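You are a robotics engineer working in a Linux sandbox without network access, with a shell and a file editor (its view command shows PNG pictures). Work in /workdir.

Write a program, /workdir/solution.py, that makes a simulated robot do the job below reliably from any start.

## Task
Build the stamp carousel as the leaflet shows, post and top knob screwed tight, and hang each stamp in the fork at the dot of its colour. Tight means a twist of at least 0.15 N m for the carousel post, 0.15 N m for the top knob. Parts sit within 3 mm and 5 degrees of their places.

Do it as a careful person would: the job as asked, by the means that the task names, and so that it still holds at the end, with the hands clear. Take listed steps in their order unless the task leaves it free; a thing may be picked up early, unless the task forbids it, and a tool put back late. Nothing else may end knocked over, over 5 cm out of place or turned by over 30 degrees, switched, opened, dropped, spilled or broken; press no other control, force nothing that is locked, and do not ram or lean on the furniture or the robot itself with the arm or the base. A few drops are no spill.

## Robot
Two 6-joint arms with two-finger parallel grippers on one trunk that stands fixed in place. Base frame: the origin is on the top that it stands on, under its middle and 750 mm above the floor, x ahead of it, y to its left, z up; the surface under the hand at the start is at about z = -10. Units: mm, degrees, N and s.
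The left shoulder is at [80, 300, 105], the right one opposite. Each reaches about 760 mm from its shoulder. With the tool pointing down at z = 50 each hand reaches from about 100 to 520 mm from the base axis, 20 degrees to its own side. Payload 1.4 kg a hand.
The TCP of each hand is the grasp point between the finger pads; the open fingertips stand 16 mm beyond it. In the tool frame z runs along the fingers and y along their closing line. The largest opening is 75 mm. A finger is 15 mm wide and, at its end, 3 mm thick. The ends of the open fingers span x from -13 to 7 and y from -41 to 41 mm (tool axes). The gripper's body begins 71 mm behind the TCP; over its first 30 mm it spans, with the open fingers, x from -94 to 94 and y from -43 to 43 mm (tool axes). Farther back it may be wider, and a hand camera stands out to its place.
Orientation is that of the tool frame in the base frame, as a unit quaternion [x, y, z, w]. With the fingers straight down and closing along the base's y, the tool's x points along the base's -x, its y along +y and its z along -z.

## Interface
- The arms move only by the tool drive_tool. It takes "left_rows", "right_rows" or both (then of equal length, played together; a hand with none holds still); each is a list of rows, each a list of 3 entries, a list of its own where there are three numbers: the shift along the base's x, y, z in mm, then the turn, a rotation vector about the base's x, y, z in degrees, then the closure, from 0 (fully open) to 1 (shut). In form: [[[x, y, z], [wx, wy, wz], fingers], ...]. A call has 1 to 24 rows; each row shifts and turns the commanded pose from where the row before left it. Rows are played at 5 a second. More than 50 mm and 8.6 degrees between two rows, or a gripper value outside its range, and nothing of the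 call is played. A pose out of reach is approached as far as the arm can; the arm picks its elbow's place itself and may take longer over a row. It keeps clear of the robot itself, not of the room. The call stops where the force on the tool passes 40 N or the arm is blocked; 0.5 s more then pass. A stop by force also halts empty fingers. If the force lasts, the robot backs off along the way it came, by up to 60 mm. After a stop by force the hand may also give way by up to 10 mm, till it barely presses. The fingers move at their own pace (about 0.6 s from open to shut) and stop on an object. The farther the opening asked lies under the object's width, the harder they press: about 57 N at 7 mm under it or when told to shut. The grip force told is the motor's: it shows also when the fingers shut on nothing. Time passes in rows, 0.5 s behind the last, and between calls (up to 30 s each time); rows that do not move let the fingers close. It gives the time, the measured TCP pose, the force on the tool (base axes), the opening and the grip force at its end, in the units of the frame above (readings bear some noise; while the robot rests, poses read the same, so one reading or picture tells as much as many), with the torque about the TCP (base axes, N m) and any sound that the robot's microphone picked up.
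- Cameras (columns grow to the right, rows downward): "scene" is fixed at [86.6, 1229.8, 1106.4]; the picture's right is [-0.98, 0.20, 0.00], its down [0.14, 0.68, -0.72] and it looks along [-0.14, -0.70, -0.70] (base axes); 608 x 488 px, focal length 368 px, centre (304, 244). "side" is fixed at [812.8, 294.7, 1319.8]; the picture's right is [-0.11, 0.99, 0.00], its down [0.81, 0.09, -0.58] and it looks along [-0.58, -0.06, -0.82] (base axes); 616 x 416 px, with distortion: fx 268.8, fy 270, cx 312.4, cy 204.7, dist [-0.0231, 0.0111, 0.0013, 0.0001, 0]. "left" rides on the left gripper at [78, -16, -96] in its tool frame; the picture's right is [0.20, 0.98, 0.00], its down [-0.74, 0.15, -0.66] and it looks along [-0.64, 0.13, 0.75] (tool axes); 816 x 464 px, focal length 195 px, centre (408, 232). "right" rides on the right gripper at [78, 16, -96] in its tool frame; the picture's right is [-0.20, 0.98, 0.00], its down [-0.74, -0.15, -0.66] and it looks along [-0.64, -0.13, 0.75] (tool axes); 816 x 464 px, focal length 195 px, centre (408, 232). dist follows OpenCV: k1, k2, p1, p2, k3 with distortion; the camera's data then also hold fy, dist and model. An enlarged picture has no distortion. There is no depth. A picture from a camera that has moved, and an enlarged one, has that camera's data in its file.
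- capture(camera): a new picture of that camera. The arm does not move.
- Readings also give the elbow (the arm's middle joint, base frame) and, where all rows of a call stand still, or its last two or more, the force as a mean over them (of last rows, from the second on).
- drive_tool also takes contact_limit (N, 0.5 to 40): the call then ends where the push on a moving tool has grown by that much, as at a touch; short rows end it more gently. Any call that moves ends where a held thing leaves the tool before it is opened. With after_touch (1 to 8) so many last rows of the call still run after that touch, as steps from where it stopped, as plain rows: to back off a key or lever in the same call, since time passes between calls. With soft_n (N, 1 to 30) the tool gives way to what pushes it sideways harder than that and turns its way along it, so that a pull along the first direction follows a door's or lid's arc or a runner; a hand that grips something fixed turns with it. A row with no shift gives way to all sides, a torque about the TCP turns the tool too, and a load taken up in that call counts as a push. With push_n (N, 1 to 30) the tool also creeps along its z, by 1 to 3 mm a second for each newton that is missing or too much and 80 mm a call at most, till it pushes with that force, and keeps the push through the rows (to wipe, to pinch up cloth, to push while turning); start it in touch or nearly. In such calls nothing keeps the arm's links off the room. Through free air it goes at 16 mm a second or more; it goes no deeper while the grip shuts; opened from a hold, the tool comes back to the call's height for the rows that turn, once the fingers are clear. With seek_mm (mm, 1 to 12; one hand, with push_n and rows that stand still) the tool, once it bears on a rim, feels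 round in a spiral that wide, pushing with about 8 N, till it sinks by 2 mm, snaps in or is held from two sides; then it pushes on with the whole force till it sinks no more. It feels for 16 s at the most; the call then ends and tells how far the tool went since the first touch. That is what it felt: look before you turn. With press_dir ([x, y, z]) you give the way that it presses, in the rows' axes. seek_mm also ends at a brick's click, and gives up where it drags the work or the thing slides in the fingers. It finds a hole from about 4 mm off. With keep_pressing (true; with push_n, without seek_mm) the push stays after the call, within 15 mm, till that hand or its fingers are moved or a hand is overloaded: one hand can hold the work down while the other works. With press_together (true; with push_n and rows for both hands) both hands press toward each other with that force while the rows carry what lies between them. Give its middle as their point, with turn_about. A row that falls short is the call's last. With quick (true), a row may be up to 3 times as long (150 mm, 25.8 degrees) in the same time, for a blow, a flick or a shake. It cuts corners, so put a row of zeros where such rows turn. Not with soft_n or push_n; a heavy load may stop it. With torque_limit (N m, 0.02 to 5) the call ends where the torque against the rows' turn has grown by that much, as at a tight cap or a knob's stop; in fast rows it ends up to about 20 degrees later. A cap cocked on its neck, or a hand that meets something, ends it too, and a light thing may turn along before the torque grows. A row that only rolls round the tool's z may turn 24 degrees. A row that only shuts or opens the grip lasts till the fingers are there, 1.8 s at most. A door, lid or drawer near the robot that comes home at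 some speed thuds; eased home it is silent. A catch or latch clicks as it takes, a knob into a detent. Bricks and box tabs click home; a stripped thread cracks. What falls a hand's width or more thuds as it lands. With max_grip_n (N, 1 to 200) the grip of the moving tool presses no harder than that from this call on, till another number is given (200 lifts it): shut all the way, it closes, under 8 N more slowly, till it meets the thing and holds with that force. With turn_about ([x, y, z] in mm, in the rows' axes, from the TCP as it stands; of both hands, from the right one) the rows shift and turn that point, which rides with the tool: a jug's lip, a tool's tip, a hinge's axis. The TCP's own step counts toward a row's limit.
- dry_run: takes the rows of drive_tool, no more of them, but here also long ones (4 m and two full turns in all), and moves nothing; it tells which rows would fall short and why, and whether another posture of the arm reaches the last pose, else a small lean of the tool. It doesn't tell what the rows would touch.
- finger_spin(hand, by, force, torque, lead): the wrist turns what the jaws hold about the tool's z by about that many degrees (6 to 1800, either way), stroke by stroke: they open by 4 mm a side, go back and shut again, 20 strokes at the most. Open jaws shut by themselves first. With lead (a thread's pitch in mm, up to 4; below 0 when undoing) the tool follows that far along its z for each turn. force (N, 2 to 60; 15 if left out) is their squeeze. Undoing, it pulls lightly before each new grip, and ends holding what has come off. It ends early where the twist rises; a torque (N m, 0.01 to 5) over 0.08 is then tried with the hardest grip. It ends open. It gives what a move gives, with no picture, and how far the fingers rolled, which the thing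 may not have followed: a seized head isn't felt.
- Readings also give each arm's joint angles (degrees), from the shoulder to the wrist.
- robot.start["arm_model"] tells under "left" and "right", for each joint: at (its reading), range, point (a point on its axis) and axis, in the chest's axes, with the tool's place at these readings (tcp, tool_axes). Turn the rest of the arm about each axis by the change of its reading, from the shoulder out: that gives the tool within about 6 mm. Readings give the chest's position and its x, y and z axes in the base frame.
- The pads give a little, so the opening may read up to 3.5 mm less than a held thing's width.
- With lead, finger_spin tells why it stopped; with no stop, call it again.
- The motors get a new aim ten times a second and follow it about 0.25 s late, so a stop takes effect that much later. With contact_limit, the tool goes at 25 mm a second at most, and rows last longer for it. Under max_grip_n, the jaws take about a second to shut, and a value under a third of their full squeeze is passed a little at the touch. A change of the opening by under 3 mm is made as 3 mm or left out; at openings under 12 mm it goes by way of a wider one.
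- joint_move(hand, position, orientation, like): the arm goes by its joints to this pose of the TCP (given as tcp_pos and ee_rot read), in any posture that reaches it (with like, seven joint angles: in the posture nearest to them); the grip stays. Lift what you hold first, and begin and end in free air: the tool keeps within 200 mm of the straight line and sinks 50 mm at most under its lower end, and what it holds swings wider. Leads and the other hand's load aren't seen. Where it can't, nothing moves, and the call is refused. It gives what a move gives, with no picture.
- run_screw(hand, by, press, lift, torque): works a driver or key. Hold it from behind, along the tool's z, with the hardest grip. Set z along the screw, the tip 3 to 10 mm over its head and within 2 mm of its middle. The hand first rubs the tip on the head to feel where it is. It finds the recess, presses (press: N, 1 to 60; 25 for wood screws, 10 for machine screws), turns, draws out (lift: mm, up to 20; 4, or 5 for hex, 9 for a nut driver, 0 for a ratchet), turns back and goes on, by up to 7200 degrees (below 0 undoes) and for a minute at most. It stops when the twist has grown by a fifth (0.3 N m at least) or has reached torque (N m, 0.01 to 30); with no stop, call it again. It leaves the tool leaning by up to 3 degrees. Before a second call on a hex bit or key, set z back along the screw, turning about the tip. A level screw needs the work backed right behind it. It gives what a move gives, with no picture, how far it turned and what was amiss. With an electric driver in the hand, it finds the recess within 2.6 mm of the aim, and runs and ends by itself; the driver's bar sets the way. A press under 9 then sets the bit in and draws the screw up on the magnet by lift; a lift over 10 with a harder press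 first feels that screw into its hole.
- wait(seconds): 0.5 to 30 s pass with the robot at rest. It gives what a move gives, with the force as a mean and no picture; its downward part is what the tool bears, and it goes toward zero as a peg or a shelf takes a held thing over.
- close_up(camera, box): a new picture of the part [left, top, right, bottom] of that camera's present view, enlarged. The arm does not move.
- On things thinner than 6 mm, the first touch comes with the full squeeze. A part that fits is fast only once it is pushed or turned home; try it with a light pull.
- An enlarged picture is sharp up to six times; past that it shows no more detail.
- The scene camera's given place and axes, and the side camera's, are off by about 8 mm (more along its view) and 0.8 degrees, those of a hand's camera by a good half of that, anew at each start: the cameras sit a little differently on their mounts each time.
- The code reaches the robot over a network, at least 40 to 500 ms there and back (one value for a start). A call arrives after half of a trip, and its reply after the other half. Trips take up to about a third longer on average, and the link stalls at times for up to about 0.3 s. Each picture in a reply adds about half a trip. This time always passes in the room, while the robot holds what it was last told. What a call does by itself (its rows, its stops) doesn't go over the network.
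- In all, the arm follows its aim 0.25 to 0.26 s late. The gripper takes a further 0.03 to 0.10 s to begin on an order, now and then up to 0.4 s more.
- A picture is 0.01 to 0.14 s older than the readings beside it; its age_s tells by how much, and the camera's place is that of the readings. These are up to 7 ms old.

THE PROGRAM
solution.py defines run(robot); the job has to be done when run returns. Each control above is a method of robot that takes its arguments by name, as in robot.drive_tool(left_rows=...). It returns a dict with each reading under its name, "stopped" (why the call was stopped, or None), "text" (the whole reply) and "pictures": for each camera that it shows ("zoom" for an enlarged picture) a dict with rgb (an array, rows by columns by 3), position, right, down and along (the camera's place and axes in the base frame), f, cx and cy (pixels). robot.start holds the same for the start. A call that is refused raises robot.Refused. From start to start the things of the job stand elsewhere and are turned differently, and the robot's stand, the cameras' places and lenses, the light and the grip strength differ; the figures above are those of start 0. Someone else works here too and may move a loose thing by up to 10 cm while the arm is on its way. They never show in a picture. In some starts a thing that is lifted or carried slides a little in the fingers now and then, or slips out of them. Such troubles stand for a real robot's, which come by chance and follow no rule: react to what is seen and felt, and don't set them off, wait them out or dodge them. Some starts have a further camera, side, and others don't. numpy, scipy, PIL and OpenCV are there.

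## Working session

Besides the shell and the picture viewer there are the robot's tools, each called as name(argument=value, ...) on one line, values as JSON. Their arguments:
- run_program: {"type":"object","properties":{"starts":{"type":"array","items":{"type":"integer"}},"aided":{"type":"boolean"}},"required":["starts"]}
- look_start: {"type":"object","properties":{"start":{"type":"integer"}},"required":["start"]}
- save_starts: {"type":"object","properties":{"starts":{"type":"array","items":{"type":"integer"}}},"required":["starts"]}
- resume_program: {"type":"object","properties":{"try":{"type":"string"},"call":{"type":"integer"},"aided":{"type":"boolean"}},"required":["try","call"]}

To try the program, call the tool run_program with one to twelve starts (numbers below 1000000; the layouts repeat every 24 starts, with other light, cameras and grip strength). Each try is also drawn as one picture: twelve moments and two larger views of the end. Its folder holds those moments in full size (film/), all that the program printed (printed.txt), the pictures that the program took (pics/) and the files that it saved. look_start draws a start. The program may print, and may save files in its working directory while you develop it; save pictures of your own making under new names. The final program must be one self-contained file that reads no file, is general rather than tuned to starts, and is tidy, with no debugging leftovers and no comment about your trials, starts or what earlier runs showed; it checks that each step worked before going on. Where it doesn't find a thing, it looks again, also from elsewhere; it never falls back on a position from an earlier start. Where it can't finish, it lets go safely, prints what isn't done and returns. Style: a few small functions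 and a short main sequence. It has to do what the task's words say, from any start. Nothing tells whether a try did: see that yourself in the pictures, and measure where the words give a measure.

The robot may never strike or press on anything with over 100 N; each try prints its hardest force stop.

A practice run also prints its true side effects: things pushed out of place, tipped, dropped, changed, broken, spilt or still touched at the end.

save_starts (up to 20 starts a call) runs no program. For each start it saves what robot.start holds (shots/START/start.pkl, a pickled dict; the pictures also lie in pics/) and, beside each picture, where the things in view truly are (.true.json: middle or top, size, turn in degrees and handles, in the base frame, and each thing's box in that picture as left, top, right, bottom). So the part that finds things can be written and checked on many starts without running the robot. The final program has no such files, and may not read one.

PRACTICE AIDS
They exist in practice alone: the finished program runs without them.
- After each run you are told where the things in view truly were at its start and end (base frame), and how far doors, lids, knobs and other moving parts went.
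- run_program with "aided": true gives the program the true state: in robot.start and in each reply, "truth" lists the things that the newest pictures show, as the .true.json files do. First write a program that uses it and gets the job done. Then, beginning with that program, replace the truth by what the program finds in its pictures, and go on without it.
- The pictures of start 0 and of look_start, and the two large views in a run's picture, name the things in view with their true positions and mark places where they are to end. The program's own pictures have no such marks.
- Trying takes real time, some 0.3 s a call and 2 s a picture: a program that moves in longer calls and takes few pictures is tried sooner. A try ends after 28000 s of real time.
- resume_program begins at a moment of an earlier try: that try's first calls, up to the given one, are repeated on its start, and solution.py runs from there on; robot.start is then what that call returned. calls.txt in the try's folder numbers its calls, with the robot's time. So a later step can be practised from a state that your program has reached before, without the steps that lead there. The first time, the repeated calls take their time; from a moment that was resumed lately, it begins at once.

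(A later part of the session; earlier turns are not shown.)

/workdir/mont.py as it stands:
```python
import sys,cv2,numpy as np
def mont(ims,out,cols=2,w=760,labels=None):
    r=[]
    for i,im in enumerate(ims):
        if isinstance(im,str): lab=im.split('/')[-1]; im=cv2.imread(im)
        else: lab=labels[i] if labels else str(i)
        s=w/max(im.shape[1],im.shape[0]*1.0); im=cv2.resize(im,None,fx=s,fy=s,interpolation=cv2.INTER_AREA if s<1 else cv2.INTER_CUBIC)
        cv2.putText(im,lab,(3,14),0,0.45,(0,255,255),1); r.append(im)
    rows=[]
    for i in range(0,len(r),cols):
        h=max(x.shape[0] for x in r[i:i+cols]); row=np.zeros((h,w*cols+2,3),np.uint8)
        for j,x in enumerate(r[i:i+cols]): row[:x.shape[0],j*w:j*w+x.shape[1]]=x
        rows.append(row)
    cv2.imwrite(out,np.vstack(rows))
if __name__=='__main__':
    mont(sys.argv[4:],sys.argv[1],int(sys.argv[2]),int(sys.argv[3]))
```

```bash
cd /workdir && cat src/60_skills.py src/70_build.py src/80_main.py
```

```text
# ---------------------------------------------------------------- handling

CARRYING_GRIP = 40
END_ON = abs(TILTS + 40) < 20  # grasps in which the camera looks along the part's axis and cannot judge its lean


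def close_view(arm, part):
    return View(arm, part.middle, max(2 * part.radius, part.height) + 28)


def spins(part, angles):
    return turned(EZ, [0] if type(part) is Part else angles)


def refit(cell, arm, part):
    """Looks closely at a resting part and corrects its pose."""
    view, others, ghost = close_view(arm, part), cell.bodies(part), copy.copy(part)
    stages = [([part.T], 8), (part.T @ spins(part, np.arange(-18, 19, 6)), 16)]
    if track(ghost, view, stages, (5, 5, 2, 3, 3, 8), others) < .38:
        raise Trouble(f"the {part.name} is not where it was")
    if isinstance(part, Stamp) and label_vote(view, ghost, ghost.T) < -.2:
        raise Trouble(f"the {part.name} faces the other way")
    part.T = ghost.T
    if lean(part.T) < 4:
        part.T = aligned(part.T)
        fit(part, [view], (3, 3, 1, .3, .3, 4), others, 1)


def refit_stack(cell, arm):
    """Corrects the pose of what is built so far. The wheel may have spun, or tipped toward its stamps."""
    stand, wheel = Group(cell.stack(Part)), cell.wheel
    if wheel.mounted:
        group, view = Group(cell.stack(Wheel, Stamp)), View(arm, wheel.middle, 200)
        tilt, others = 3 if isinstance(cell.handled, Stamp) else .25, cell.loose() + cell.stack(Part)
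        tips = nudged(aligned(wheel.T), np.c_[np.zeros((9, 3)), np.r_[[0 * EZ], tilt * heading(45 * np.arange(8))]])
        stages = [([wheel.T], 3), (np.vstack(tips[:, None] @ spins(wheel, [-3, 0, 3])), 4),
                  (wheel.T @ spins(wheel, np.arange(-15, 16, 3)), 10)]
    else:
        group, view = stand, View(arm, cell.stack(Part)[:2][-1].middle, 140)
        tilt, others, stages = .25, cell.loose(), [([stand.T], 8), ([stand.T], 16)]
    before = group.T
    if track(group, view, stages, (4, 4, 2, tilt, tilt, 3 if wheel.mounted else .01), others) < .35:
        group.T = before
        raise Trouble("the carousel is not where it was")
    if wheel.mounted:
        stand.T = pose(wheel.T[:3, 3] - before[:3, 3]) @ stand.T


def measure_load(cell, arm):
    """Looks at how the held part sits in the fingers, where it may have slid, swung or spun."""
    part, view = arm.load, close_view(arm, arm.load)
    swings = view.tool @ turned(EY, np.arange(-16, 17, 4), 10 * EZ) @ pose(-10 * EZ) @ part.in_hand
    spun = spins(part, np.arange(-12, 13, 4))
    stages = [(poses, 8) for poses in ([part.T], part.T @ spun, np.vstack(swings[:, None] @ spun))]
    pads = view.tool @ turned(EX, 90)
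    share = track(part, view, stages, (2, 2, .5, 2, 6, 5), cell.stack(Wheel, Stamp), pads, (-1, 0, 1))
    if share < .3 or not arm.pinches(part):
        raise Trouble(f"the {part.name} has slipped")
    part.in_hand = inv(view.tool) @ part.T


def reach_for(cell, arm, part, hold):
    """Brings the open fingers round a part."""
    cell.handled, arm.opening = part, part.width + 16
    travel(cell, arm, arm.solve(part.T @ backed(hold, part)))
    if part.mounted:
        refit_stack(cell, arm)
    else:
        refit(cell, arm, part)
    arm.settle(part.T @ backed(hold, part), 2.5)
    arm.line(part.T @ hold @ pose(-3 * EZ))
    arm.settle(part.T @ hold, 2.2)


def pinch(arm, part, force):
    arm.grip(0, force)
    if not arm.pinches(part):
        raise Trouble(f"missed the {part.name}")


def clasp(cell, arm, part, hold):
    reach_for(cell, arm, part, hold)
    offset = apply(inv(part.T @ hold), arm.tool[:3, 3])
    pinch(arm, part, CARRYING_GRIP)
    arm.load, part.in_hand, part.mounted = part, inv(hold @ pose(offset * (1, 0, 1))), False


def pick(cell, arm, part, hold):
    clasp(cell, arm, part, hold)
    arm.line(lifting(arm.tool)[-1])
    measure_load(cell, arm)


def hover(arm, T, tolerance=2):
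    """Brings the held part to a nearby pose."""
    arm.settle(T @ inv(arm.load.in_hand), tolerance)


def touch_down(arm, goal):
    """Eases the tool down toward a pose till it bears on something. Gives the height that is left."""
    before, left = np.inf, arm.tool[2, 3] - goal[2, 3]
    while -4 < left < before - 3:
        arm.rock(lifted(goal, left - 7))
        before, left = left, arm.tool[2, 3] - goal[2, 3]
    return left


def lower(arm, T, surely=2.7):
    """Lowers the held part, hopping round in a spiral while it may be caught. Tells whether it rests at the pose."""
    goal = T @ inv(arm.load.in_hand)
    left = touch_down(arm, goal)
    for hop in range(1, 8):
        if left < surely:
            break
        aside = pose(.8 * hop ** .5 * heading(137.5 * hop)) @ goal
        arm.rock(lifted(aside, left + 2))
        left = touch_down(arm, aside)
    margin = max(surely, 2.7)
    return -1.5 * margin < left < margin


def release(arm, part):
    arm.load = None
    arm.grip(part.width + 12)
    arm.haven = part.T @ backed(inv(part.T) @ arm.tool, part)
    arm.line(arm.haven)


def put_down(cell, arm, T):
    part = arm.load
    travel(cell, arm, arm.solve(lifting(T)[-1] @ inv(part.in_hand)))
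    with suppress(Trouble):
        measure_load(cell, arm)
    hover(arm, lifted(T, 7), 3)
    lower(arm, T)
    part.T = T
    release(arm, part)
    refit(cell, arm, part)


def aside_options(cell, part, leaving):
    """Poses on free spots, standing or lying, with the costs of taking a part there and on to the grasps of leaving."""
    taking, lying = grasp_costs(cell, part, lifting(part.T)), lean(part.T) > 60
    spots = free_spots(cell, part, max(part.radius, lying * part.height / 2))
    for rank, spot in enumerate(islice(spots, 12 if taking.min() < np.inf else 0)):
        upright = grasp_costs(cell, part, lifting(spot))
        onward = pairings(upright, upright if leaving is None else leaving).min((1, 2, 3), keepdims=True).clip(max=99)
        onward = onward[-np.arange(len(TURNS))] if isinstance(part, Stamp) and leaving is not None else onward.min()
        yield pairings(taking, upright) + onward + rank / 2, spot
        if lying and rank < 4:
            for T in laid(part, part.T if lean(part.T) < 130 else turned(EX, 90), spot @ turned(EZ, TURNS[::3])):
                there = grasp_costs(cell, part, lifting(T))
                rest = min((pairings(there, upright) + onward).min(), 200) + rank / 2
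                yield pairings(taking, there)[:1 if isinstance(part, Stamp) else None] + rest, T


def drag_options(cell, shape, lump):
    """Short ways from the ends and the middle of a shape toward the open, with the costs of dragging it along them."""
    ground = apply(shape.T, shape.outline)[:, 2].min()
    for start in apply(shape.T, np.outer((.2, .5, .85), shape.height * EZ)):
        for step in 25 * heading(TURNS[::2]) + EZ:
            way = pose((*start[:2], ground) + np.outer(range(4), step))
            room = open_room(cell, way[:, :3, 3], lump)
            stretch = min(abs(norm(way[-1, :3, 3] - arm.mount[:3, 3]) - 350) for arm in cell.arms if arm.ready)
            if room.min() >= min(room[0], shape.height / 2):
                yield grasp_costs(cell, lump, way, shape)[None] + stretch / 8 - min(room[-1], 90), way


def drag_out(cell, part):
    """Straddles a part that cannot be grasped as it rests, and drags it a little way by whatever hold that gives."""
    shape = copy.copy(part)
    part.lose()
    for radius in (14, 22, 31):
        lump = Part(part.name, [(radius, 0), (radius, 20)], pinch=9)
        with suppress(NoWay):
            way, arm, tilt, turn = cheapest(cell, *drag_options(cell, shape, lump))
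            hold, arm.opening = grasp(lump, tilt, turn), lump.width + 12
            travel(cell, arm, arm.solve(way[0] @ backed(hold, lump)))
            arm.settle(way[0] @ hold, 2.5)
            arm.grip(0, 15)
            arm.line(way[-1] @ hold)
            lump.T, part.lost_at = way[-1], way[-1, :3, 3]
            return release(arm, lump)


def set_aside(cell, part, leaving=None):
    """Stands a part on a free spot, fit for the grasps of leaving; or at least lays it there more handily."""
    try:
        T, arm, tilt, turn = cheapest(cell, *aside_options(cell, part, leaving))
    except NoWay:
        if part is not cell.wheel:
            drag_out(cell, part)
        raise
    pick(cell, arm, part, grasp(part, tilt, turn))
    put_down(cell, arm, T)


def clear_round(cell, point, radius, *staying):
    for part in cell.loose():
        if part not in staying and norm((part.middle - point)[:2]) < radius + part.radius:
            set_aside(cell, part)


def sight_stack(cell, arm, tool):
    """Looks at the stack from the very pose that the hand will have when its load hides it."""
    travel(cell, arm, arm.solve(tool))
    arm.settle(tool, 4)
    refit_stack(cell, arm)


def fetch(cell, part, way):
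    """Carries a part to the far end of its way, changing grasp or arm if it must. Gives the arm and the spin."""
    for relays in range(4):
        leaving = grasp_costs(cell, part, way)
        if np.isinf(leaving.min()):
            break
        if part.name not in ("post", "wheel"):
            leaving[:, END_ON] += 25
        costs = pairings(grasp_costs(cell, part, lifting(part.T)), leaving)[:1 if isinstance(part, Stamp) else None]
        if costs.min() < 24 + 20 * relays:
            spin, arm, tilt, turn = cheapest(cell, (costs, np.eye(4)))
            if part is cell.wheel:
                sight_stack(cell, arm, way[-1] @ spin @ grasp(part, tilt, turn))
            pick(cell, arm, part, grasp(part, tilt, turn))
            travel(cell, arm, arm.solve(way[-1] @ spin @ inv(part.in_hand)))
            return arm, spin
        set_aside(cell, part, leaving)
    raise Trouble(f"no way to bring the {part.name} to its place")


# ---------------------------------------------------------------- assembly

SEATS = {"post": 16, "collar": 68, "wheel": 79, "spacer": 98, "knob": 108}
THREADS = {"post": 4, "knob": 5}
TIGHT, AT_STOP = .15, .36
TIGHTENING_TURN = 36
FORK, FORK_APPROACH = 67.8, 112


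def stack_on(cell, part):
    """Lowers a part over the stud or the post."""
    foot, seat = cell.foot, SEATS[part.name] + THREADS.get(part.name, 0)
    tip = max(apply(below.T, below.height * EZ)[2] for below in cell.stack(Part)) - foot.T[2, 3]
    surely = min(2.7, tip - seat - 3.2) if part.name in THREADS else 5.5
    if part is cell.wheel:
        clear_round(cell, foot.middle, part.radius + 10, part)
    arm, spin = fetch(cell, part, foot.T @ lifted(np.eye(4), [seat, tip + 22]))
    for above in (18, 6, 6, 6):
        measure_load(cell, arm)
        hover(arm, foot.T @ lifted(spin, tip + above))
        if part is not cell.wheel:
            refit_stack(cell, arm)
        if above < 10 and lower(arm, foot.T @ lifted(spin, seat), surely):
            break
    else:
        raise Trouble(f"the {part.name} does not go down")
    part.T, part.mounted = foot.T @ lifted(spin, seat), True
    release(arm, part)
    return arm


def arc(part, hold, start, end):
    """The tool's poses while it turns a part clockwise from one angle to another."""
    angles = np.linspace(start, end, 25)[1:]
    return part.T @ lifted(turned(EZ, -angles), -angles / 150) @ hold


def tighten(arm, part, hold, start, rubbing):
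    """Turns on in small steps, pressing down so that the foot stays put. Gives the twists and the angle reached."""
    twists = []
    pinch(arm, part, 200)
    for end in start + np.arange(4, TIGHTENING_TURN + 1, 4):
        arm.through(arc(part, hold, end - 4, end), press=10)
        twists.append(arm.twist - rubbing)
        if not .07 < max(twists) < AT_STOP:
            break
    arm.follow(arm.q[None], .25)
    return twists, end


def screw(cell, part):
    """Spins a part down with a light grip, which slips at the seat, then tightens it with a firm one."""
    proud = np.clip(part.T[2, 3] - seat(cell, part)[2, 3], 0, THREADS[part.name])
    costs = grasp_costs(cell, part, [lifted(part.T, -proud), part.T])
    room = clockwise_room(costs < max(14, costs.min() + 8)).clip(max=195)
    costs = np.where(room >= 75, costs / 4 - room / 15, np.inf)
    sweep, (_, arm, tilt, turn) = room.flat[costs.argmin()], cheapest(cell, (costs[None], part.T))
    hold, rubbing, tight_steps = grasp(part, tilt, turn), [], 0
    reach_for(cell, arm, part, hold)
    for _ in range(0, 360 * (THREADS[part.name] + 4), sweep - TIGHTENING_TURN):
        end = sweep - TIGHTENING_TURN * (proud - sweep / 360 < .5)
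        pinch(arm, part, max(8, 200 / part.width))
        arm.through(arc(part, hold, 0, end), 1)
        rubbing.append(arm.twist)
        if end < sweep:
            twists, end = tighten(arm, part, hold, end, np.clip(np.median(rubbing), .1, .15))
            tight_steps += sum(twist > TIGHT for twist in twists)
            if tight_steps >= 8 or max(twists) >= AT_STOP:
                print(f"The {part.name} is tightened with {max(twists):.2f} N m.")
                part.T = seat(cell, part)
                release(arm, part)
                return arm
        arm.grip(part.width + 14)
        sunk = min(proud, end / 360)
        part.T, proud = lifted(part.T, -sunk), proud - sunk
        arm.through(arc(part, hold, end, 0), 2, quick=True)
        arm.rock(part.T @ hold)
    raise Trouble(f"the {part.name} does not tighten")


def fork(cell, stamp, out=FORK, above=0):
    """A stamp's pose at the fork of its colour, label outward."""
    facing = cell.wheel.T @ turned(EZ, 45 * list(COLOURS).index(stamp.colour))
    return facing @ turned(EZ, 90, (out, 0, Wheel.PLATE - Stamp.CHIN + above))


def steer(cell, arm, out, above, tolerance):
    """Brings the held stamp, by eye, to a place before its fork or in it, where the wheel hides most of it."""
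    stamp, chin = arm.load, pose(Stamp.CHIN * EZ)
    for _ in range(3):
        hover(arm, fork(cell, stamp, out, above))
        refit_stack(cell, arm)
        if out > cell.wheel.radius:
            measure_load(cell, arm)
        miss = twist_between(stamp.T @ chin, fork(cell, stamp, out, above) @ chin)
        if norm(miss * (1, 1, .4, .2, .2, .6)) < tolerance:
            break


def hang(cell, stamp):
    """Slides a stamp into its fork; one that hangs there badly is first drawn out."""
    way = [fork(cell, stamp), fork(cell, stamp, FORK_APPROACH, 10)]
    clear_round(cell, way[1][:3, 3], stamp.radius + 8, stamp)
    if stamp.mounted:
        _, arm, tilt, turn = cheapest(cell, (grasp_costs(cell, stamp, way)[None], stamp.T))
        clasp(cell, arm, stamp, grasp(stamp, tilt, turn))
        arm.haven = way[1] @ inv(stamp.in_hand)
        hover(arm, lifted(stamp.T, 8), 3)
    else:
        arm, _ = fetch(cell, stamp, way)
    steer(cell, arm, 102, 10, 2.5)
    steer(cell, arm, FORK + 2, 8, 4)
    steer(cell, arm, FORK, .5, 1.5)
    stamp.T, stamp.mounted = fork(cell, stamp), True
    release(arm, stamp)
    return arm


def seat(cell, part):
    return fork(cell, part) if isinstance(part, Stamp) else cell.foot.T @ pose(SEATS[part.name] * EZ)


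def check_seat(cell, arm, part):
    """Looks whether a part is at its place on the carousel. Tells whether it sits well there."""
    place, shown = seat(cell, part), copy.copy(getattr(part, "head", part))
    others = [body for body in cell.stack(Part, Stamp) if body is not part]
    poses = [place, fork(cell, part, FORK + 12)] if isinstance(part, Stamp) else [place]
    view = View(arm, apply(place, shown.core.mean(0)), np.ptp(shown.core) + 40)
    share = track(shown, view, [(poses, 6)], (3, 3, .3, .3, .3, .1), others)
    good = norm((shown.T - place)[:3, 3]) < 2.2
    if share + search(shown, [view], [shown.T], 0, 1, others) < 1.05:
        part.lose()
    else:
        part.T, part.mounted = place if good else shown.T, True
    return part.mounted and good


def install(cell, part):
    """Puts a part in its place, screws it tight if it has a thread, and checks how it sits."""
    arm = None
    if isinstance(part, Stamp):
        arm = None if part.done else hang(cell, part)
    elif not part.mounted:
        arm = stack_on(cell, part)
    if part.name in THREADS:
        arm = screw(cell, part)
    if arm:
        refit_stack(cell, arm)
        if part is not cell.wheel and not check_seat(cell, arm, part):
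            raise Trouble(f"the {part.name} does not sit right")
    part.done = True


# ---------------------------------------------------------------- recovery

def leave_load(cell, arm):
    """Puts the held part down on a free spot, standing or lying as it is held, and as level as the arm allows."""
    part, lying = arm.load, lean(arm.load.T) > 45
    spots = islice(free_spots(cell, part, max(part.radius, lying * part.height / 2)), 20)
    swings = turned(arm.tool[:3, 1], [0, -10, 10, -20, 20]) @ (part.T if lying else aligned(part.T))
    for T, spot in product(swings, spots):
        poses = laid(part, T, spot @ turned(EZ, TURNS))
        q = arm.solve(np.array(lifting(poses)) @ inv(part.in_hand))
        room = np.minimum(arm.slack(q), clearance(cell, arm, q, part.width + 12, cell.bodies(part))).min(0)
        if room.max() > 3:
            return put_down(cell, arm, poses[np.where(room > 3, norm(q[0] - arm.q), np.inf).argmin()])
    raise Trouble(f"no place to leave the {part.name}")


def free_hand(cell, arm):
    """Draws a hand back into the open, and puts down what it still holds."""
    if arm.load:
        arm.grip(0, CARRYING_GRIP)
        arm.load = arm.load if arm.pinches(arm.load) else None
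    if not arm.load and not arm.opening:
        arm.grip(max(arm.gap, cell.handled.width) + 12)
    start = arm.tool
    way_out = 15 * EZ if arm.haven is None else (arm.haven - start)[:3, 3]
    if norm(way_out) > 4:
        arm.haven = None
        with suppress(Trouble):
            arm.line(lifted(start, max(0, way_out[2])))
            arm.line(pose(way_out) @ start)
        arm.command = None
    if arm.load:
        leave_load(cell, arm)


def respot(cell, group, spot, levels):
    """Finds the wheel or the foot again near where it was. Gives the arm that looks at it."""
    before = group.T
    places = before[:3, 3] * (1, 1, 0) + grid(*2 * [np.arange(-140, 141, 4)], levels)
    for arm in islice(viewpoints(cell, before[:3, 3]), 4):
        if spot(group, View(arm), places) > .45:
            return next(viewpoints(cell, group.T[:3, 3]), arm)
        group.T = before
    raise Trouble(f"cannot find the {group.first.name}")


def relocate(cell):
    """Finds the wheel and the carousel again."""
    wheel, stand = cell.wheel, Group(cell.stack(Part))
    arm = respot(cell, Group([wheel] + cell.stack(Stamp)), spot_wheel, (BOARD / 2, SEATS["wheel"]))
    wheel.mounted = wheel.T[2, 3] > BOARD
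    if wheel.mounted:
        stand.T = pose(wheel.T[:3, 3] * (1, 1, 0))
    else:
        refit(cell, arm, wheel)
        arm = respot(cell, stand, spot_foot, [0])
    refit_stack(cell, arm)


def inspect(cell, parts):
    """Looks from several sides whether parts are at their places on the carousel."""
    for arm in islice(viewpoints(cell, cell.stack(Part)[-1].middle), 3):
        refit_stack(cell, arm)
        for part in list(parts):
            good = check_seat(cell, arm, part)
            part.done = good and isinstance(part, Stamp)
            if good:
                parts.remove(part)
        if not parts:
            break


def recover(cell, part):
    """Frees the hands, and finds out anew where the carousel and the parts in doubt are."""
    try:
        for arm in cell.arms:
            free_hand(cell, arm)
    finally:
        for doubtful in {part, cell.handled} - {None, cell.wheel, *(arm.load for arm in cell.arms)}:
            if not doubtful.mounted:
                doubtful.lose()
    relocate(cell)
    inspect(cell, {part, *cell.stack(Stamp)} - {cell.wheel})
    search_desk(cell)
    if part.T is None:
        raise Trouble(f"cannot find the {part.name}")


# ---------------------------------------------------------------- the job

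HANGING_ORDER = ["yellow", "green", "blue", "red", "black", "orange", "white", "purple"]
TRIES = 10


def undone(cell):
    names = [*SEATS, *(colour + " stamp" for colour in HANGING_ORDER)]
    return [cell.parts[name] for name in names if not cell.parts[name].done]


def attempt(robot, cell, part):
    """Tries once to install a part. After the last one, it checks that all stamps still hang."""
    try:
        if cell.upset or part.T is None:
            recover(cell, part)
        cell.upset = False
        install(cell, part)
        if not undone(cell):
            inspect(cell, cell.stack(Stamp))
    except (Trouble, robot.Refused) as trouble:
        print(f"Setback with the {part.name}: {trouble}")
        cell.upset, part.done = True, False
        for arm in cell.arms:
            arm.shunned.append(arm.q)


def build(robot, cell):
    """Installs the parts in their order; a stamp that cannot be hung is passed over."""
    tries = Counter()
    while pending := [part for part in undone(cell) if tries[part] < TRIES or part.name in SEATS]:
        if tries[pending[0]] == TRIES:
            break
        tries[pending[0]] += 1
        attempt(robot, cell, pending[0])


def stand_clear(robot, cell):
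    for arm in 2 * cell.arms:
        with suppress(Trouble, robot.Refused):
            free_hand(cell, arm)
            if abs(arm.q - arm.berth).max() > 8:
                travel(cell, arm, arm.berth)


def run(robot):
    cell = Cell(robot)
    try:
        survey(cell)
        build(robot, cell)
    except (Trouble, robot.Refused) as trouble:
        print(f"Cannot begin: {trouble}")
    stand_clear(robot, cell)
    left = ", ".join(part.name for part in undone(cell))
    print(f"Not done: {left}" if left else "The carousel is built and all stamps hang.")
```

View /workdir/runs/038_start317/film.png

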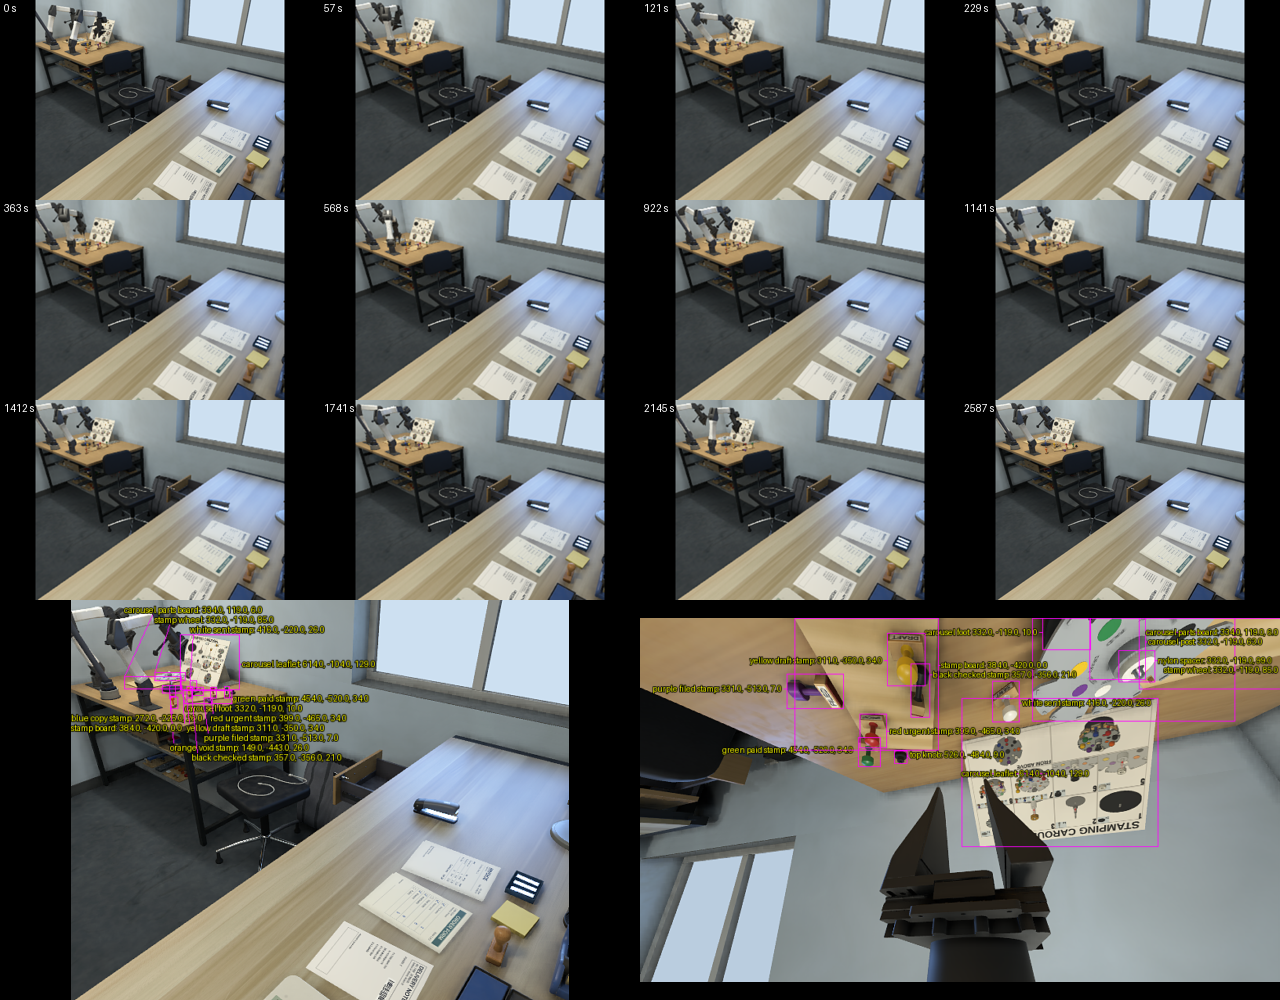

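```bash
cd /workdir && cat src/20_arm.py src/40_plan.py; ls runs/038_start317/pics | grep png | grep -v zoom | tr '\n' ' ' | head -c 3000
```

```text
# ---------------------------------------------------------------- arms

# An arm's calibration, by rows: joint offsets, sag per N m, play, mount twist, camera twist.
USUAL = np.array([[0, 0, 0, -1, 0, 0], [0, .04, .06, .22, .85, 0], [.15, 0, 0, .1, .15, .3],
                  [0, 0, 5, 0, -.8, 0], [0, 0, 0, 0, 0, 0]])
SPREAD = np.array([[.7, .7, .7, 2.5, 2.5, 2.5], [0, .04, .08, .3, .5, 0], [.07, .03, .03, .07, .1, .2],
                   [3, 3, 6, .5, .5, .1], [4, 4, 4, .5, .5, .5]])
CAMERAS = {"left": pose((77.9, -16.6, -96.8), (-34.32, -27.94, 74.72)),
           "right": pose((78.7, 17.3, -96.9), (-29.5, -36.24, 96.83))}
STIFFNESS = np.radians([80, 80, 80, 10, 10, 10])
ROCKING = np.outer(np.r_[np.repeat(1.9 * (-.9) ** np.arange(11), 2), 0, 0], (-1, -1, 1, -1, 1, -1))
WIDE_OPEN = 75


class Arm:
    """Moves an arm by its true joint angles, q, making up for its errors and its friction."""

    def __init__(self, robot, name):
        self.robot, self.name = robot, name
        self.nominal_mount = pose((60, 300 if name == "left" else -300, 105))
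        self.calibration, self.play, self.load = USUAL.copy(), np.zeros(6), None
        self.bias, self.balance = np.zeros(6), np.ones(3)
        self.motors = self.aim = self.reading(robot.start)
        self.gap = self.opening = robot.start[name + "_finger_gap"]
        self.command, self.ready, self.twist = None, False, 0
        self.berth, self.haven, self.shunned = self.q, self.tool, []

    @property
    def mount(self):
        return nudged(self.nominal_mount, self.calibration[3])

    @property
    def camera(self):
        return nudged(CAMERAS[self.name], self.calibration[4])

    @property
    def q(self):
        return self.motors + self.error(self.motors, self.play)

    @property
    def tool(self):
        return self.tool_at(self.motors, self.play)

    def error(self, motors, play):
        offset, sag, backlash = self.calibration[:3]
        return offset + sag * weight(motors) - backlash * play

    def tool_at(self, motors, play):
        return self.mount @ links(motors + self.error(motors, play))[-1]

    def solve(self, T):
        return joints(inv(self.mount) @ T)

    def slack(self, q):
        return slack(q - self.calibration[0])

    def lead(self, q, sense, press=0):
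        """How far each motor's aim must lead for the joint to move up (sense 1) or down (-1), pressing down (N)."""
        frames, carried = links(q), self.load.newtons if self.load else 0
        load = torques(frames, frames[-1][..., :3, 3], (press - carried) * EZ)
        band = [.4, .31, .34, .6, .7, .75] + abs(weight(q) + load) * [0, .115, .125, .65, .72, 0]
        return sense * band + self.bias - (.03 * weight(q) + load) / STIFFNESS

    def reading(self, reply):
        turn = Rotation.from_quat(reply[self.name + "_ee_rot"]).as_rotvec(degrees=True)
        return joints(inv(self.nominal_mount) @ pose(reply[self.name + "_tcp_pos"], turn))

    def take(self, reply):
        motors = self.reading(reply)
        self.play = np.clip(self.play + 4 * np.sign(self.aim - motors) * abs(motors - self.motors), -1, 1)
        self.motors, self.gap = motors, reply[self.name + "_finger_gap"]
        self.twist = reply[self.name + "_wrist_torque"][2]
        if self.load:
            self.load.T = self.tool @ self.load.in_hand

    def reset_aim(self):
        """Makes the commanded pose known again by setting it to where the arm is."""
        self.aim = np.clip(self.motors, LOWEST - 1, HIGHEST + 1)
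        T = self.command = self.nominal_mount @ links(self.aim)[-1]
        like = self.robot.wait(seconds=.5)[self.name + "_joint angles"]
        with suppress(self.robot.Refused):
            self.take(self.robot.joint_move(hand=self.name, position=T[:3, 3].tolist(), like=like,
                                            orientation=Rotation.from_matrix(T[:3, :3]).as_quat().tolist()))

    def row(self, aim):
        """The row that leads to an aim, rounded as the robot rounds it so that no error adds up."""
        step = twist_between(self.command, self.nominal_mount @ links(aim)[-1])
        shift, turn = step[:3].round(1), step[3:].round(2)
        self.aim, self.command = aim, nudged(self.command, np.r_[shift, turn])
        return [shift.tolist(), turn.tolist(), float(np.clip(1 - self.opening / WIDE_OPEN, 0, 1))]

    def drive(self, aims, **options):
        """Plays motor aims, one to a row."""
        if self.command is None:
            self.reset_aim()
        for first in range(0, len(aims), 24):
            rows = [self.row(aim) for aim in aims[first:first + 24]]
            reply = self.robot.drive_tool(**{self.name + "_rows": rows}, **options)
            self.take(reply)
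            if reply["stopped"] or "out of reach" in reply["text"]:
                self.aim, self.command = self.motors, None
                raise Trouble(reply["stopped"] or "out of reach")

    def paced(self, aims, pace):
        """Evenly spaced aims along a chain of them, then a short rest."""
        aims = resampled(np.vstack([self.aim, aims]), 8 * len(aims))
        T = links(aims)[-1]
        steps = twist_between(T[:-1], T[1:])
        way = np.r_[0, np.cumsum(np.maximum(norm(steps[:, :3]) / 45, norm(steps[:, 3:]) / 8) + 1e-6)]
        return np.vstack([resampled(aims, int(way[-1] / pace) + 1, way)[1:]] + 4 * [aims[-1]])

    def aims(self, q, sense, press=0):
        if self.slack(q).min() < -6:
            raise Trouble("out of reach")
        return np.clip(q - self.error(q, sense) + self.lead(q, sense, press), LOWEST - 1.8, HIGHEST + 1.8)

    def follow(self, path, pace=1., press=0, **options):
        sense = np.zeros((len(path) + 1, 6))
        for i, step in enumerate(np.diff(np.vstack([self.q, path]), axis=0)):
            sense[i + 1] = np.clip(sense[i] + step / .15, -1, 1)
        self.drive(self.paced(self.aims(path, sense[1:], press), pace), **options)

    def through(self, poses, pace=.25, **options):
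        self.follow(self.solve(poses), pace, **options)

    def line(self, goal, pace=.25):
        self.through(nudged(self.tool, np.outer(np.linspace(0, 1, 13)[1:], twist_between(self.tool, goal))), pace)

    def rock(self, goal):
        """Eases the tool onto a nearby pose with small fading swings, which cancel the friction."""
        self.drive(self.aims(self.solve(goal), ROCKING), quick=True)
        self.play = np.zeros(6)

    def settle(self, goal, tolerance=1.5):
        """Brings the tool to a pose in free air."""
        if norm(twist_between(self.tool, goal)) > 6:
            self.line(goal)
        misses = []
        while not misses or misses[-1] > tolerance + (len(misses) / 5) ** 2:
            if len(misses) > 2 and min(misses[-3:]) > 8:
                raise Trouble("the hand is blocked")
            self.rock(goal)
            self.bias += (self.aim - self.motors - self.lead(self.q, 0)).clip(-1, 1) / (2.2 + len(misses))
            misses.append(norm(twist_between(self.tool, goal)))

    def grip(self, opening, force=200):
        self.opening = opening
        self.drive(3 * [self.aim], max_grip_n=force)

    def pinches(self, part):
        return -4 < self.gap - part.width < 2


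def resampled(path, steps, way=None):
    way = np.arange(len(path)) if way is None else way
    return np.stack([np.interp(np.linspace(0, way[-1], steps + 1), way, column) for column in path.T], -1)


# ---------------------------------------------------------------- planning

TILTS = np.array([-90, -70, -55, -40, -25, -12, 0, 8, 16, 24, 32, 40, 48, 55, 62, 70, 80, 90, 105, 120])
TURNS = np.arange(0, 360, 15)
LINK_BALLS = [(1, (0, 0, 150), 40), (1, (0, 0, 205), 40), (2, (0, 0, 0), 52), (2, (60, 0, 55), 42),
              (2, (120, 0, 60), 38), (2, (180, 0, 60), 38), (3, (0, 0, 0), 45), (3, (60, 0, 35), 45),
              (3, (74, 0, 68), 40), (4, (0, 0, 0), 42), (5, (45, 0, 0), 40), (6, (45, 0, -118), 20)]


class Cell:
    """The robot's arms and what is known of the things round them."""

    def __init__(self, robot):
        self.arms = [Arm(robot, "left"), Arm(robot, "right")]
        self.parts, self.handled, self.upset = make_parts(), None, False
        self.foot, self.wheel = self.parts["foot"], self.parts["wheel"]
        self.desk, self.boards, self.walls = Board(4000, 4000, np.eye(4)), [], []
        self.fixtures = [pillar([(60, 0), (60, 100)], np.eye(4)),
                         pillar([(34, 0), (34, 150), (50, 150), (50, 800)], turned(EY, -18, 85 * EZ))]
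        for T in pose([(60, 300, 0), (60, -300, 0)]):
            self.fixtures += [Box((-48, -120, 0), (48, 120, 76), T), pillar([(74, 0), (74, 152), (55, 152), (55, 175)], T)]

    def bodies(self, *without):
        placed = [part for part in self.parts.values() if part.T is not None and part not in without]
        return placed + self.fixtures + self.walls + self.boards + [self.desk]

    def stack(self, *kinds):
        return [part for part in self.parts.values() if part.mounted and type(part) in kinds]

    def loose(self):
        return [part for part in self.parts.values() if not part.mounted and part.T is not None]

    def missing(self):
        return [part for part in self.parts.values() if part.T is None]

    def other(self, arm):
        return self.arms[arm is self.arms[0]]


def pillar(profile, T):
    body = Part("pillar", profile)
    body.T = T
    return body


def hand_balls(arm, gap):
    balls = [(*arm.camera[:3, 3] + (10, 0, -11), 23)]
    balls += [(x, y, -84, 18) for x in (-78, -44, -10) for y in (-36, 0, 36)]
    balls += [(x, side * (gap / 2 + 20), -70, 13) for x in (-85, -58, -30, -5) for side in (-1, 1)]
    for z in (14.5, 9, 2, -7, -18, -33, -52):
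        back, front, thick = (np.interp(-z, -FINGER[:, 0], column) for column in FINGER.T[1:])
        balls += [(x, side * (gap + thick) / 2, z, thick / 2) for side in (-1, 1)
                  for x in np.linspace(back + .7 * thick, front - thick / 2, 4)]
    return np.array(balls)


def arm_balls(arm, q, gap=None, load=None):
    """Centres and radii of balls that fill the arm, for each row of angles; finer if given a gap."""
    frames = [arm.mount @ T for T in links(q)]
    centres = np.stack([frames[link][..., :3, :] @ (*at, 1) for link, at, _ in LINK_BALLS], -2)
    radii = np.array([r for _, _, r in LINK_BALLS], float)
    balls = np.array([(-44, 0, -70, 80), (-10, 0, -15, 55)]) if gap is None else hand_balls(arm, gap)
    if load:
        balls = np.vstack([balls, np.insert(apply(load.in_hand, load.outline[::2]), 3, 1, 1)])
    carried = np.insert(balls[:, :3], 3, 1, 1) @ frames[6][..., :3, :].swapaxes(-1, -2)
    return np.concatenate([centres, carried], -2), np.r_[radii, balls[:, 3]]


def berthed(arm, margin):
    centres, radii = arm_balls(arm, arm.berth)
    return Balls(centres, np.maximum(radii, 45) + margin)


def clearance(cell, arm, q, gap, bodies, travelling=False):
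    """The least distance, up to 25 mm, from the arm to the bodies and the other arm, for each row of angles."""
    centres, radii = arm_balls(arm, q, gap, travelling and arm.load)
    room, radii = np.full(centres.shape[:-1], 25.), np.broadcast_to(radii, centres.shape[:-1])
    for body in bodies + [berthed(cell.other(arm), 20)]:
        local = apply(inv(body.T), centres)
        near = norm(local - local.clip(*body.bounds)) < radii + 25
        if near.any():
            distance = body.distance(local[near]) - radii[near]
            room[near] = np.minimum(room[near], distance if travelling else body.leeway * distance + body.give)
    return room.min(-1)


def detours(arm, goal):
    """Paths to the goal angles that rise ever higher and draw in ever more."""
    lifts = grid((0, 10, 22, 45), (0, 15, 35)) @ [(0, 0, -1, 1, 0, 0), (0, -1, 1, 0, 0, 0)]
    for inward in (0, .5, 1):
        for first, second in sorted(((a, b) for a in lifts for b in lifts), key=lambda ab: np.abs(ab).sum()):
            up, over = np.clip([arm.q + first, goal + second], LOWEST, HIGHEST + arm.calibration[0].clip(max=0))
            corners = np.array([arm.q, up, inward * arm.berth + (1 - inward) * (up + over) / 2, over, goal])
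            yield resampled(corners, 48, np.r_[0, np.cumsum(norm(np.diff(corners, axis=0)) + 1e-6)])[1:]


def travel(cell, arm, goal):
    """Takes the arm to the goal angles by the shortest detour that keeps clear."""
    best, other = (np.inf, None), cell.other(arm)
    if abs(other.q - other.berth).max() > 8 and goal is not arm.berth:
        travel(cell, other, other.berth)
    gap, bodies = max(arm.gap, arm.opening), cell.bodies(arm.load)
    ends = np.minimum(clearance(cell, arm, np.array([arm.q, goal]), gap, bodies, True) - 2, 14)
    needed = np.interp(np.arange(48), [0, 9, 38, 47], [ends[0], 14, 14, ends[1]])
    for path in detours(arm, goal):
        lack = (needed - clearance(cell, arm, path, gap, bodies, True)).max()
        if lack < best[0] - .5 or lack <= 0:
            best = lack, path
        if lack <= 0:
            break
    if best[0] > 10:
        raise NoWay("no free way for the arm")
    arm.bias, arm.haven = arm.bias / 2, None
    arm.follow(best[1], .8 if arm.load else 1.)
    arm.haven = arm.tool


def viewpoints(cell, place):
    """Brings an arm to look down at a place, from a new side each time."""
    swing, slant, roll, skew = grid(TURNS[::2], (10, 25, 40, 55), TURNS[::3], (-35, 0, 35)).T
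    back = np.maximum(150, (165 - place[2]) / np.cos(np.radians(slant)))
    tools = turned(EZ, swing, place) @ turned(EY, 180 - slant) @ lifted(turned(EZ, roll), -back) @ turned(EX, skew)
    q = np.array([arm.solve(tools) for arm in cell.arms])
    eyes = np.array([(tools @ arm.camera)[:, :3, 3] for arm in cell.arms])
    sides, screens = unit(eyes - place), [body for body in cell.bodies() if not isinstance(body, Board)]
    costs = 8 * abs(sides[..., 2] - .76) + back / 150 + abs(skew) / 100
    for arm, angles, eye, cost in zip(cell.arms, q, eyes, costs):
        cost += norm(angles - arm.q) / 200 + norm(place - arm.mount[:3, 3]) / 100
        for near in place + 15 * heading(TURNS[::6]):
            cost += 2 * np.any([body.hides(eye, near) for body in screens], 0)
        cramped = clearance(cell, arm, angles, None, cell.bodies(), True) < 14
        cost[cramped | (arm.slack(angles) < 3) | (tools[:, 2, 2] > -.5) | (not arm.ready)] = np.inf
    for _ in range(min(12, np.isfinite(costs).sum())):
        best = np.unravel_index(costs.argmin(), costs.shape)
        with suppress(NoWay):
            travel(cell, cell.arms[best[0]], q[best])
            yield cell.arms[best[0]]
        costs += 3 * (unit(sides[..., :2]) @ unit(sides[best][:2])) ** 2
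        costs[best] = np.inf


def grasp(part, tilt, turn):
    """The tool's pose in a part's frame, tilted about the closing line and turned about the part's axis."""
    cos, sin = np.cos(np.radians(tilt)), abs(np.sin(np.radians(tilt)))
    overlap = 6 - 2 * sin ** 2
    height = part.pinch - 6 + overlap * cos + 5.7 * sin
    return turned(EZ, turn) @ lifted(turned(EY, 180 - tilt), height) @ lifted(np.eye(4), overlap - 16)


def backed(hold, part):
    """A grasp drawn back till the fingers are clear of the part."""
    beyond = (part.height - part.pinch) * hold[..., 2, 2] ** 2 + 14 * hold[..., 2, 0] ** 2
    return hold @ lifted(np.eye(4), -22 - beyond)


def grasp_costs(cell, part, way, shape=None):
    """How awkward each arm, tilt and turn of the grasp is for a part that rests at way[0] and moves along way."""
    grasps, ghost = grasp(part, TILTS[:, None], TURNS), copy.copy(part)
    for top in cell.bodies():
        if isinstance(top, (Board, Leaflet)):
            way = pose(top.T[:3, 2] * max(0, -top.room(apply(way[0], part.outline)).min())) @ way
    tools = np.array([T @ grasps for T in way] + [way[0] @ backed(grasps, part)])
    costs, ghost.T = [], way[0]
    for arm in cell.arms:
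        q = arm.solve(tools)
        spare, room = arm.slack(q).min(0), np.zeros(grasps.shape[:2])
        usable = (spare > 0) & (np.ptp(q[..., 5], axis=0) < 90) & (tools[0, ..., 2, 2] < -.3) & arm.ready
        if usable.any():
            room[usable] = np.minimum(
                clearance(cell, arm, q[[0, -1]][:, usable], part.width + 12, cell.bodies(part) + [shape or ghost]).min(0),
                clearance(cell, arm, q[:-1, usable], part.width, cell.bodies(part)).min(0))
        strain = (TILTS[:, None] / 25) ** 2 + (q[0, ..., 4] / 40) ** 2 + (q[0, ..., 5] / 120) ** 2
        strain = strain + sum(8 * np.exp(-(norm(q[0] - angles) / 35) ** 2) for angles in arm.shunned)
        costs.append(np.where(room > 1.5, strain + 25 / room.clip(1) + 12 / (spare.clip(0) + 1.5), np.inf))
    return np.array(costs)


def clockwise_room(usable):
    """For each grasp, the degrees that it can turn on clockwise."""
    ahead = np.cumprod([np.roll(usable, k, -1) for k in range(len(TURNS))], 0)
    return (ahead.sum(0) - 1) * TURNS[1]


def pairings(taking, leaving):
    """The costs of carrying a part, by the spin about its axis that it is left with, arm, tilt and turn."""
    return np.array([taking + np.roll(leaving, -spin, -1) for spin in range(len(TURNS))])


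def cheapest(cell, *options):
    """Of options, each the costs of pairings and a pose, the cheapest: its pose as spun, arm, tilt and turn."""
    options = [option for option in options if option[0].min() < np.inf]
    if not options:
        raise NoWay("no grasp within reach")
    costs, T = min(options, key=lambda option: option[0].min())
    spin, arm, tilt, turn = np.unravel_index(costs.argmin(), costs.shape)
    return T @ turned(EZ, TURNS[spin]), cell.arms[arm], TILTS[tilt], TURNS[turn]


def lifting(T):
    return [T, lifted(T, 28)]


def open_room(cell, places, part):
    """How far places on the desk are from all that stands or hangs near them, but for one part."""
    things = [body for body in cell.bodies(part) if not isinstance(body, Board)]
    return np.min([body.room(places + z * EZ) for z in (5, 45, 80) for body in things], 0)


def free_spots(cell, part, radius):
    """Level places in the open, well apart from each other; the handiest for a part first."""
    places, foot = grid(np.arange(90, 600, 15), np.arange(-520, 560, 15), [0]), cell.foot.T[:3, 3]
    outside, *rims = (board.beside(places) for board in [cell.desk] + cell.boards)
    places[:, 2] = BOARD * (np.min(rims, 0) < 0)
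    room = open_room(cell, places, part)
    cramped = np.min([norm(places - foot)] + [norm((places - arm.mount[:3, 3])[:, :2]) for arm in cell.arms], 0) < 170
    costs = norm(places - foot) + norm(places - part.middle) / 2 - 3 * room.clip(max=radius + 60) + 300 * cramped
    costs[np.min([room - 16, *np.abs(rims) - 6, -outside - 70], 0) < radius] = np.inf
    while np.isfinite(costs.min()):
        place = places[costs.argmin()]
        costs[norm(places - place) < 55] = np.inf
        yield pose(place)


def laid(part, T, spot):
    """A part's pose when it is turned like T and rests with its middle over a spot."""
    lowest = apply(T, part.outline)[:, 2].min()
    return spot @ pose(-np.r_[apply(T, part.height / 2 * EZ)[:2], lowest]) @ T


000_left.png 000_right.png 000_scene.png 000_side.png 004_left.png 011_left.png 014_left.png 018_left.png 021_left.png 026_left.png 029_left.png 033_left.png 036_left.png 044_right.png 049_right.png 052_right.png 056_right.png 058_right.png 063_right.png 066_right.png 070_right.png 073_right.png 1001_right.png 1003_right.png 1005_right.png 1007_right.png 1010_left.png 1012_left.png 1014_left.png 1017_right.png 1019_right.png 1021_right.png 1024_left.png 1026_left.png 1028_left.png 1030_left.png 1032_left.png 1035_right.png 1037_right.png 1039_right.png 1041_right.png 1043_right.png 1057_right.png 1070_right.png 1072_right.png 1074_right.png 1076_right.png 1078_right.png 1080_right.png 1083_left.png 1085_left.png 1087_left.png 1090_right.png 1092_right.png 1094_right.png 1097_left.png 1099_left.png 1101_left.png 1103_left.png 1105_left.png 1108_right.png 1110_right.png 1112_right.png 1114_right.png 1116_right.png 1138_right.png 1151_right.png 1154_right.png 1157_right.png 1159_right.png 1161_right.png 1163_right.png 1166_left.png 1168_left.png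 1170_left.png 1173_right.png 1175_right.png 1177_right.png 1181_left.png 1183_left.png 1185_left.png 1187_left.png 1189_left.png 1192_right.png 1194_right.png 1196_right.png 1198_right.png 1200_right.png 290_left.png 295_right.png 308_right.png 310_right.png 313_right.png 315_right.png 317_right.png 319_right.png 322_left.png 324_left.png 326_left.png 329_right.png 331_right.png 334_right.png 337_left.png 339_left.png 341_left.png 343_left.png 345_left.png 348_right.png 350_right.png 353_right.png 355_right.png 357_right.png 494_right.png 509_left.png 511_left.png 513_left.png 516_right.png 518_right.png 520_right.png 523_left.png 525_left.png 527_left.png 530_right.png 532_right.png 534_right.png 537_left.png 539_left.png 542_left.png 544_left.png 546_left.png 549_right.png 551_right.png 553_right.png 555_right.png 557_right.png 603_right.png 616_right.png 618_right.png 620_right.png 622_right.png 624_right.png 626_right.png 629_left.png 631_left.png 633_left.png 637_right.png 639_right.png 641_right.png 644_left.png 646_left.png 648_left.png 650_left.png 652_left.png 655_right.png 657_right.png 659_right.png 661_right.png 663_right.png 677_right.png 690_right.png 693_right.png 696_right.png 698_right.png 700_right.png 702_right.png 705_left.png 707_left.png 709_left.png 713_right.png 715_right.png 717_right.png 720_left.png 722_left.png 724_left.png 726_left.png 728_left.png 731_right.png 733_right.png 735_right.png 737_right.png 739_right.png 753_right.png 766_right.png 768_right.png 770_right.png 772_right.png 774_right.png 776_right.png 779_left.png 781_left.png 783_left.png 786_right.png 788_right.png 790_right.png 793_left.png 795_left.png 797_left.png 799_left.png 802_left.png 805_right.png 807_right.png 809_right.png 811_right.png 813_right.png 837_right.png 850_right.png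 852_right.png 854_right.png 856_right.png 858_right.png 860_right.png 863_left.png 865_left.png 867_left.png 870_right.png 872_ri
```

```bash
cd /workdir && cat pv.py; ls runs/038_start317/pics | grep png | awk -F_ '$1>=470 && $1<=620' | sort -n | tr '\n' ' '; python3 pv.py 4 400 038_start317:484-495
```

```text
"""pv.py cols width RUN:a-b[,c-d] ... -> /tmp/m.png from the program's own pictures"""
import sys,glob,os,cv2,numpy as np
from mont import mont
ims,labs=[],[]
for spec in sys.argv[3:]:
    run,rs=spec.split(':');P={int(os.path.basename(p).split('_')[0]):p for p in glob.glob(f'/workdir/runs/{run}/pics/*.png')}
    for r in rs.split(','):
        a,b=(list(map(int,r.split('-')))*2)[:2]
        for k in sorted(P):
            if a<=k<=b: ims.append((255*(cv2.imread(P[k])/255)**.7).astype(np.uint8));labs.append(f"{run.split('start')[1]}:{k}")
mont(ims,'/tmp/m.png',int(sys.argv[1]),int(sys.argv[2]),labs);print(len(ims))
470_zoom.png 471_zoom.png 474_zoom.png 483_zoom.png 484_zoom.png 487_zoom.png 494_right.png 496_zoom.png 498_zoom.png 499_zoom.png 501_zoom.png 502_zoom.png 504_zoom.png 505_zoom.png 509_left.png 511_left.png 513_left.png 516_right.png 518_right.png 520_right.png 523_left.png 525_left.png 527_left.png 530_right.png 532_right.png 534_right.png 537_left.png 539_left.png 542_left.png 544_left.png 546_left.png 549_right.png 551_right.png 553_right.png 555_right.png 557_right.png 560_zoom.png 562_zoom.png 565_zoom.png 576_zoom.png 579_zoom.png 581_zoom.png 582_zoom.png 585_zoom.png 591_zoom.png 603_right.png 605_zoom.png 607_zoom.png 608_zoom.png 610_zoom.png 611_zoom.png 613_zoom.png 614_zoom.png 616_right.png 618_right.png 620_right.png 3
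```

View /tmp/m.png

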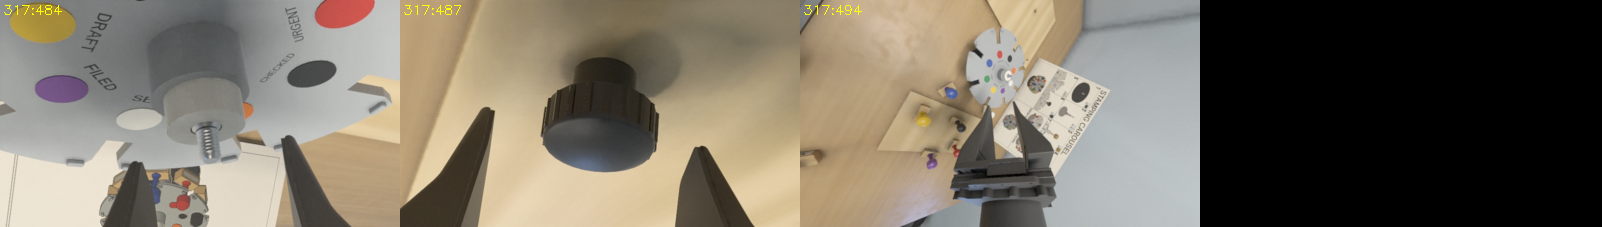

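```bash
cd /workdir && sed -n '480,500p' runs/038_start317/calls.txt | cut -c1-260; python3 pv.py 4 400 038_start317:0,44,58,494,516,518,520,530,532,534,549,551,553,555,557
```

```text
480 1190.3 s drive_tool
481 1190.4 s capture
482 1192.7 s drive_tool
483 1195.3 s drive_tool
484 1195.4 s capture
485 1199.9 s drive_tool
486 1200.0 s capture
487 1204.7 s drive_tool
488 1204.8 s capture
489 1209.3 s drive_tool
490 1209.4 s capture
491 1213.9 s drive_tool
492 1214.0 s capture
493 1216.5 s drive_tool
494 1219.1 s drive_tool
495 1219.2 s capture
496 1223.7 s drive_tool
497 1223.8 s capture
498 1228.5 s drive_tool
499 1228.6 s capture
500 1233.0 s drive_tool
15
```

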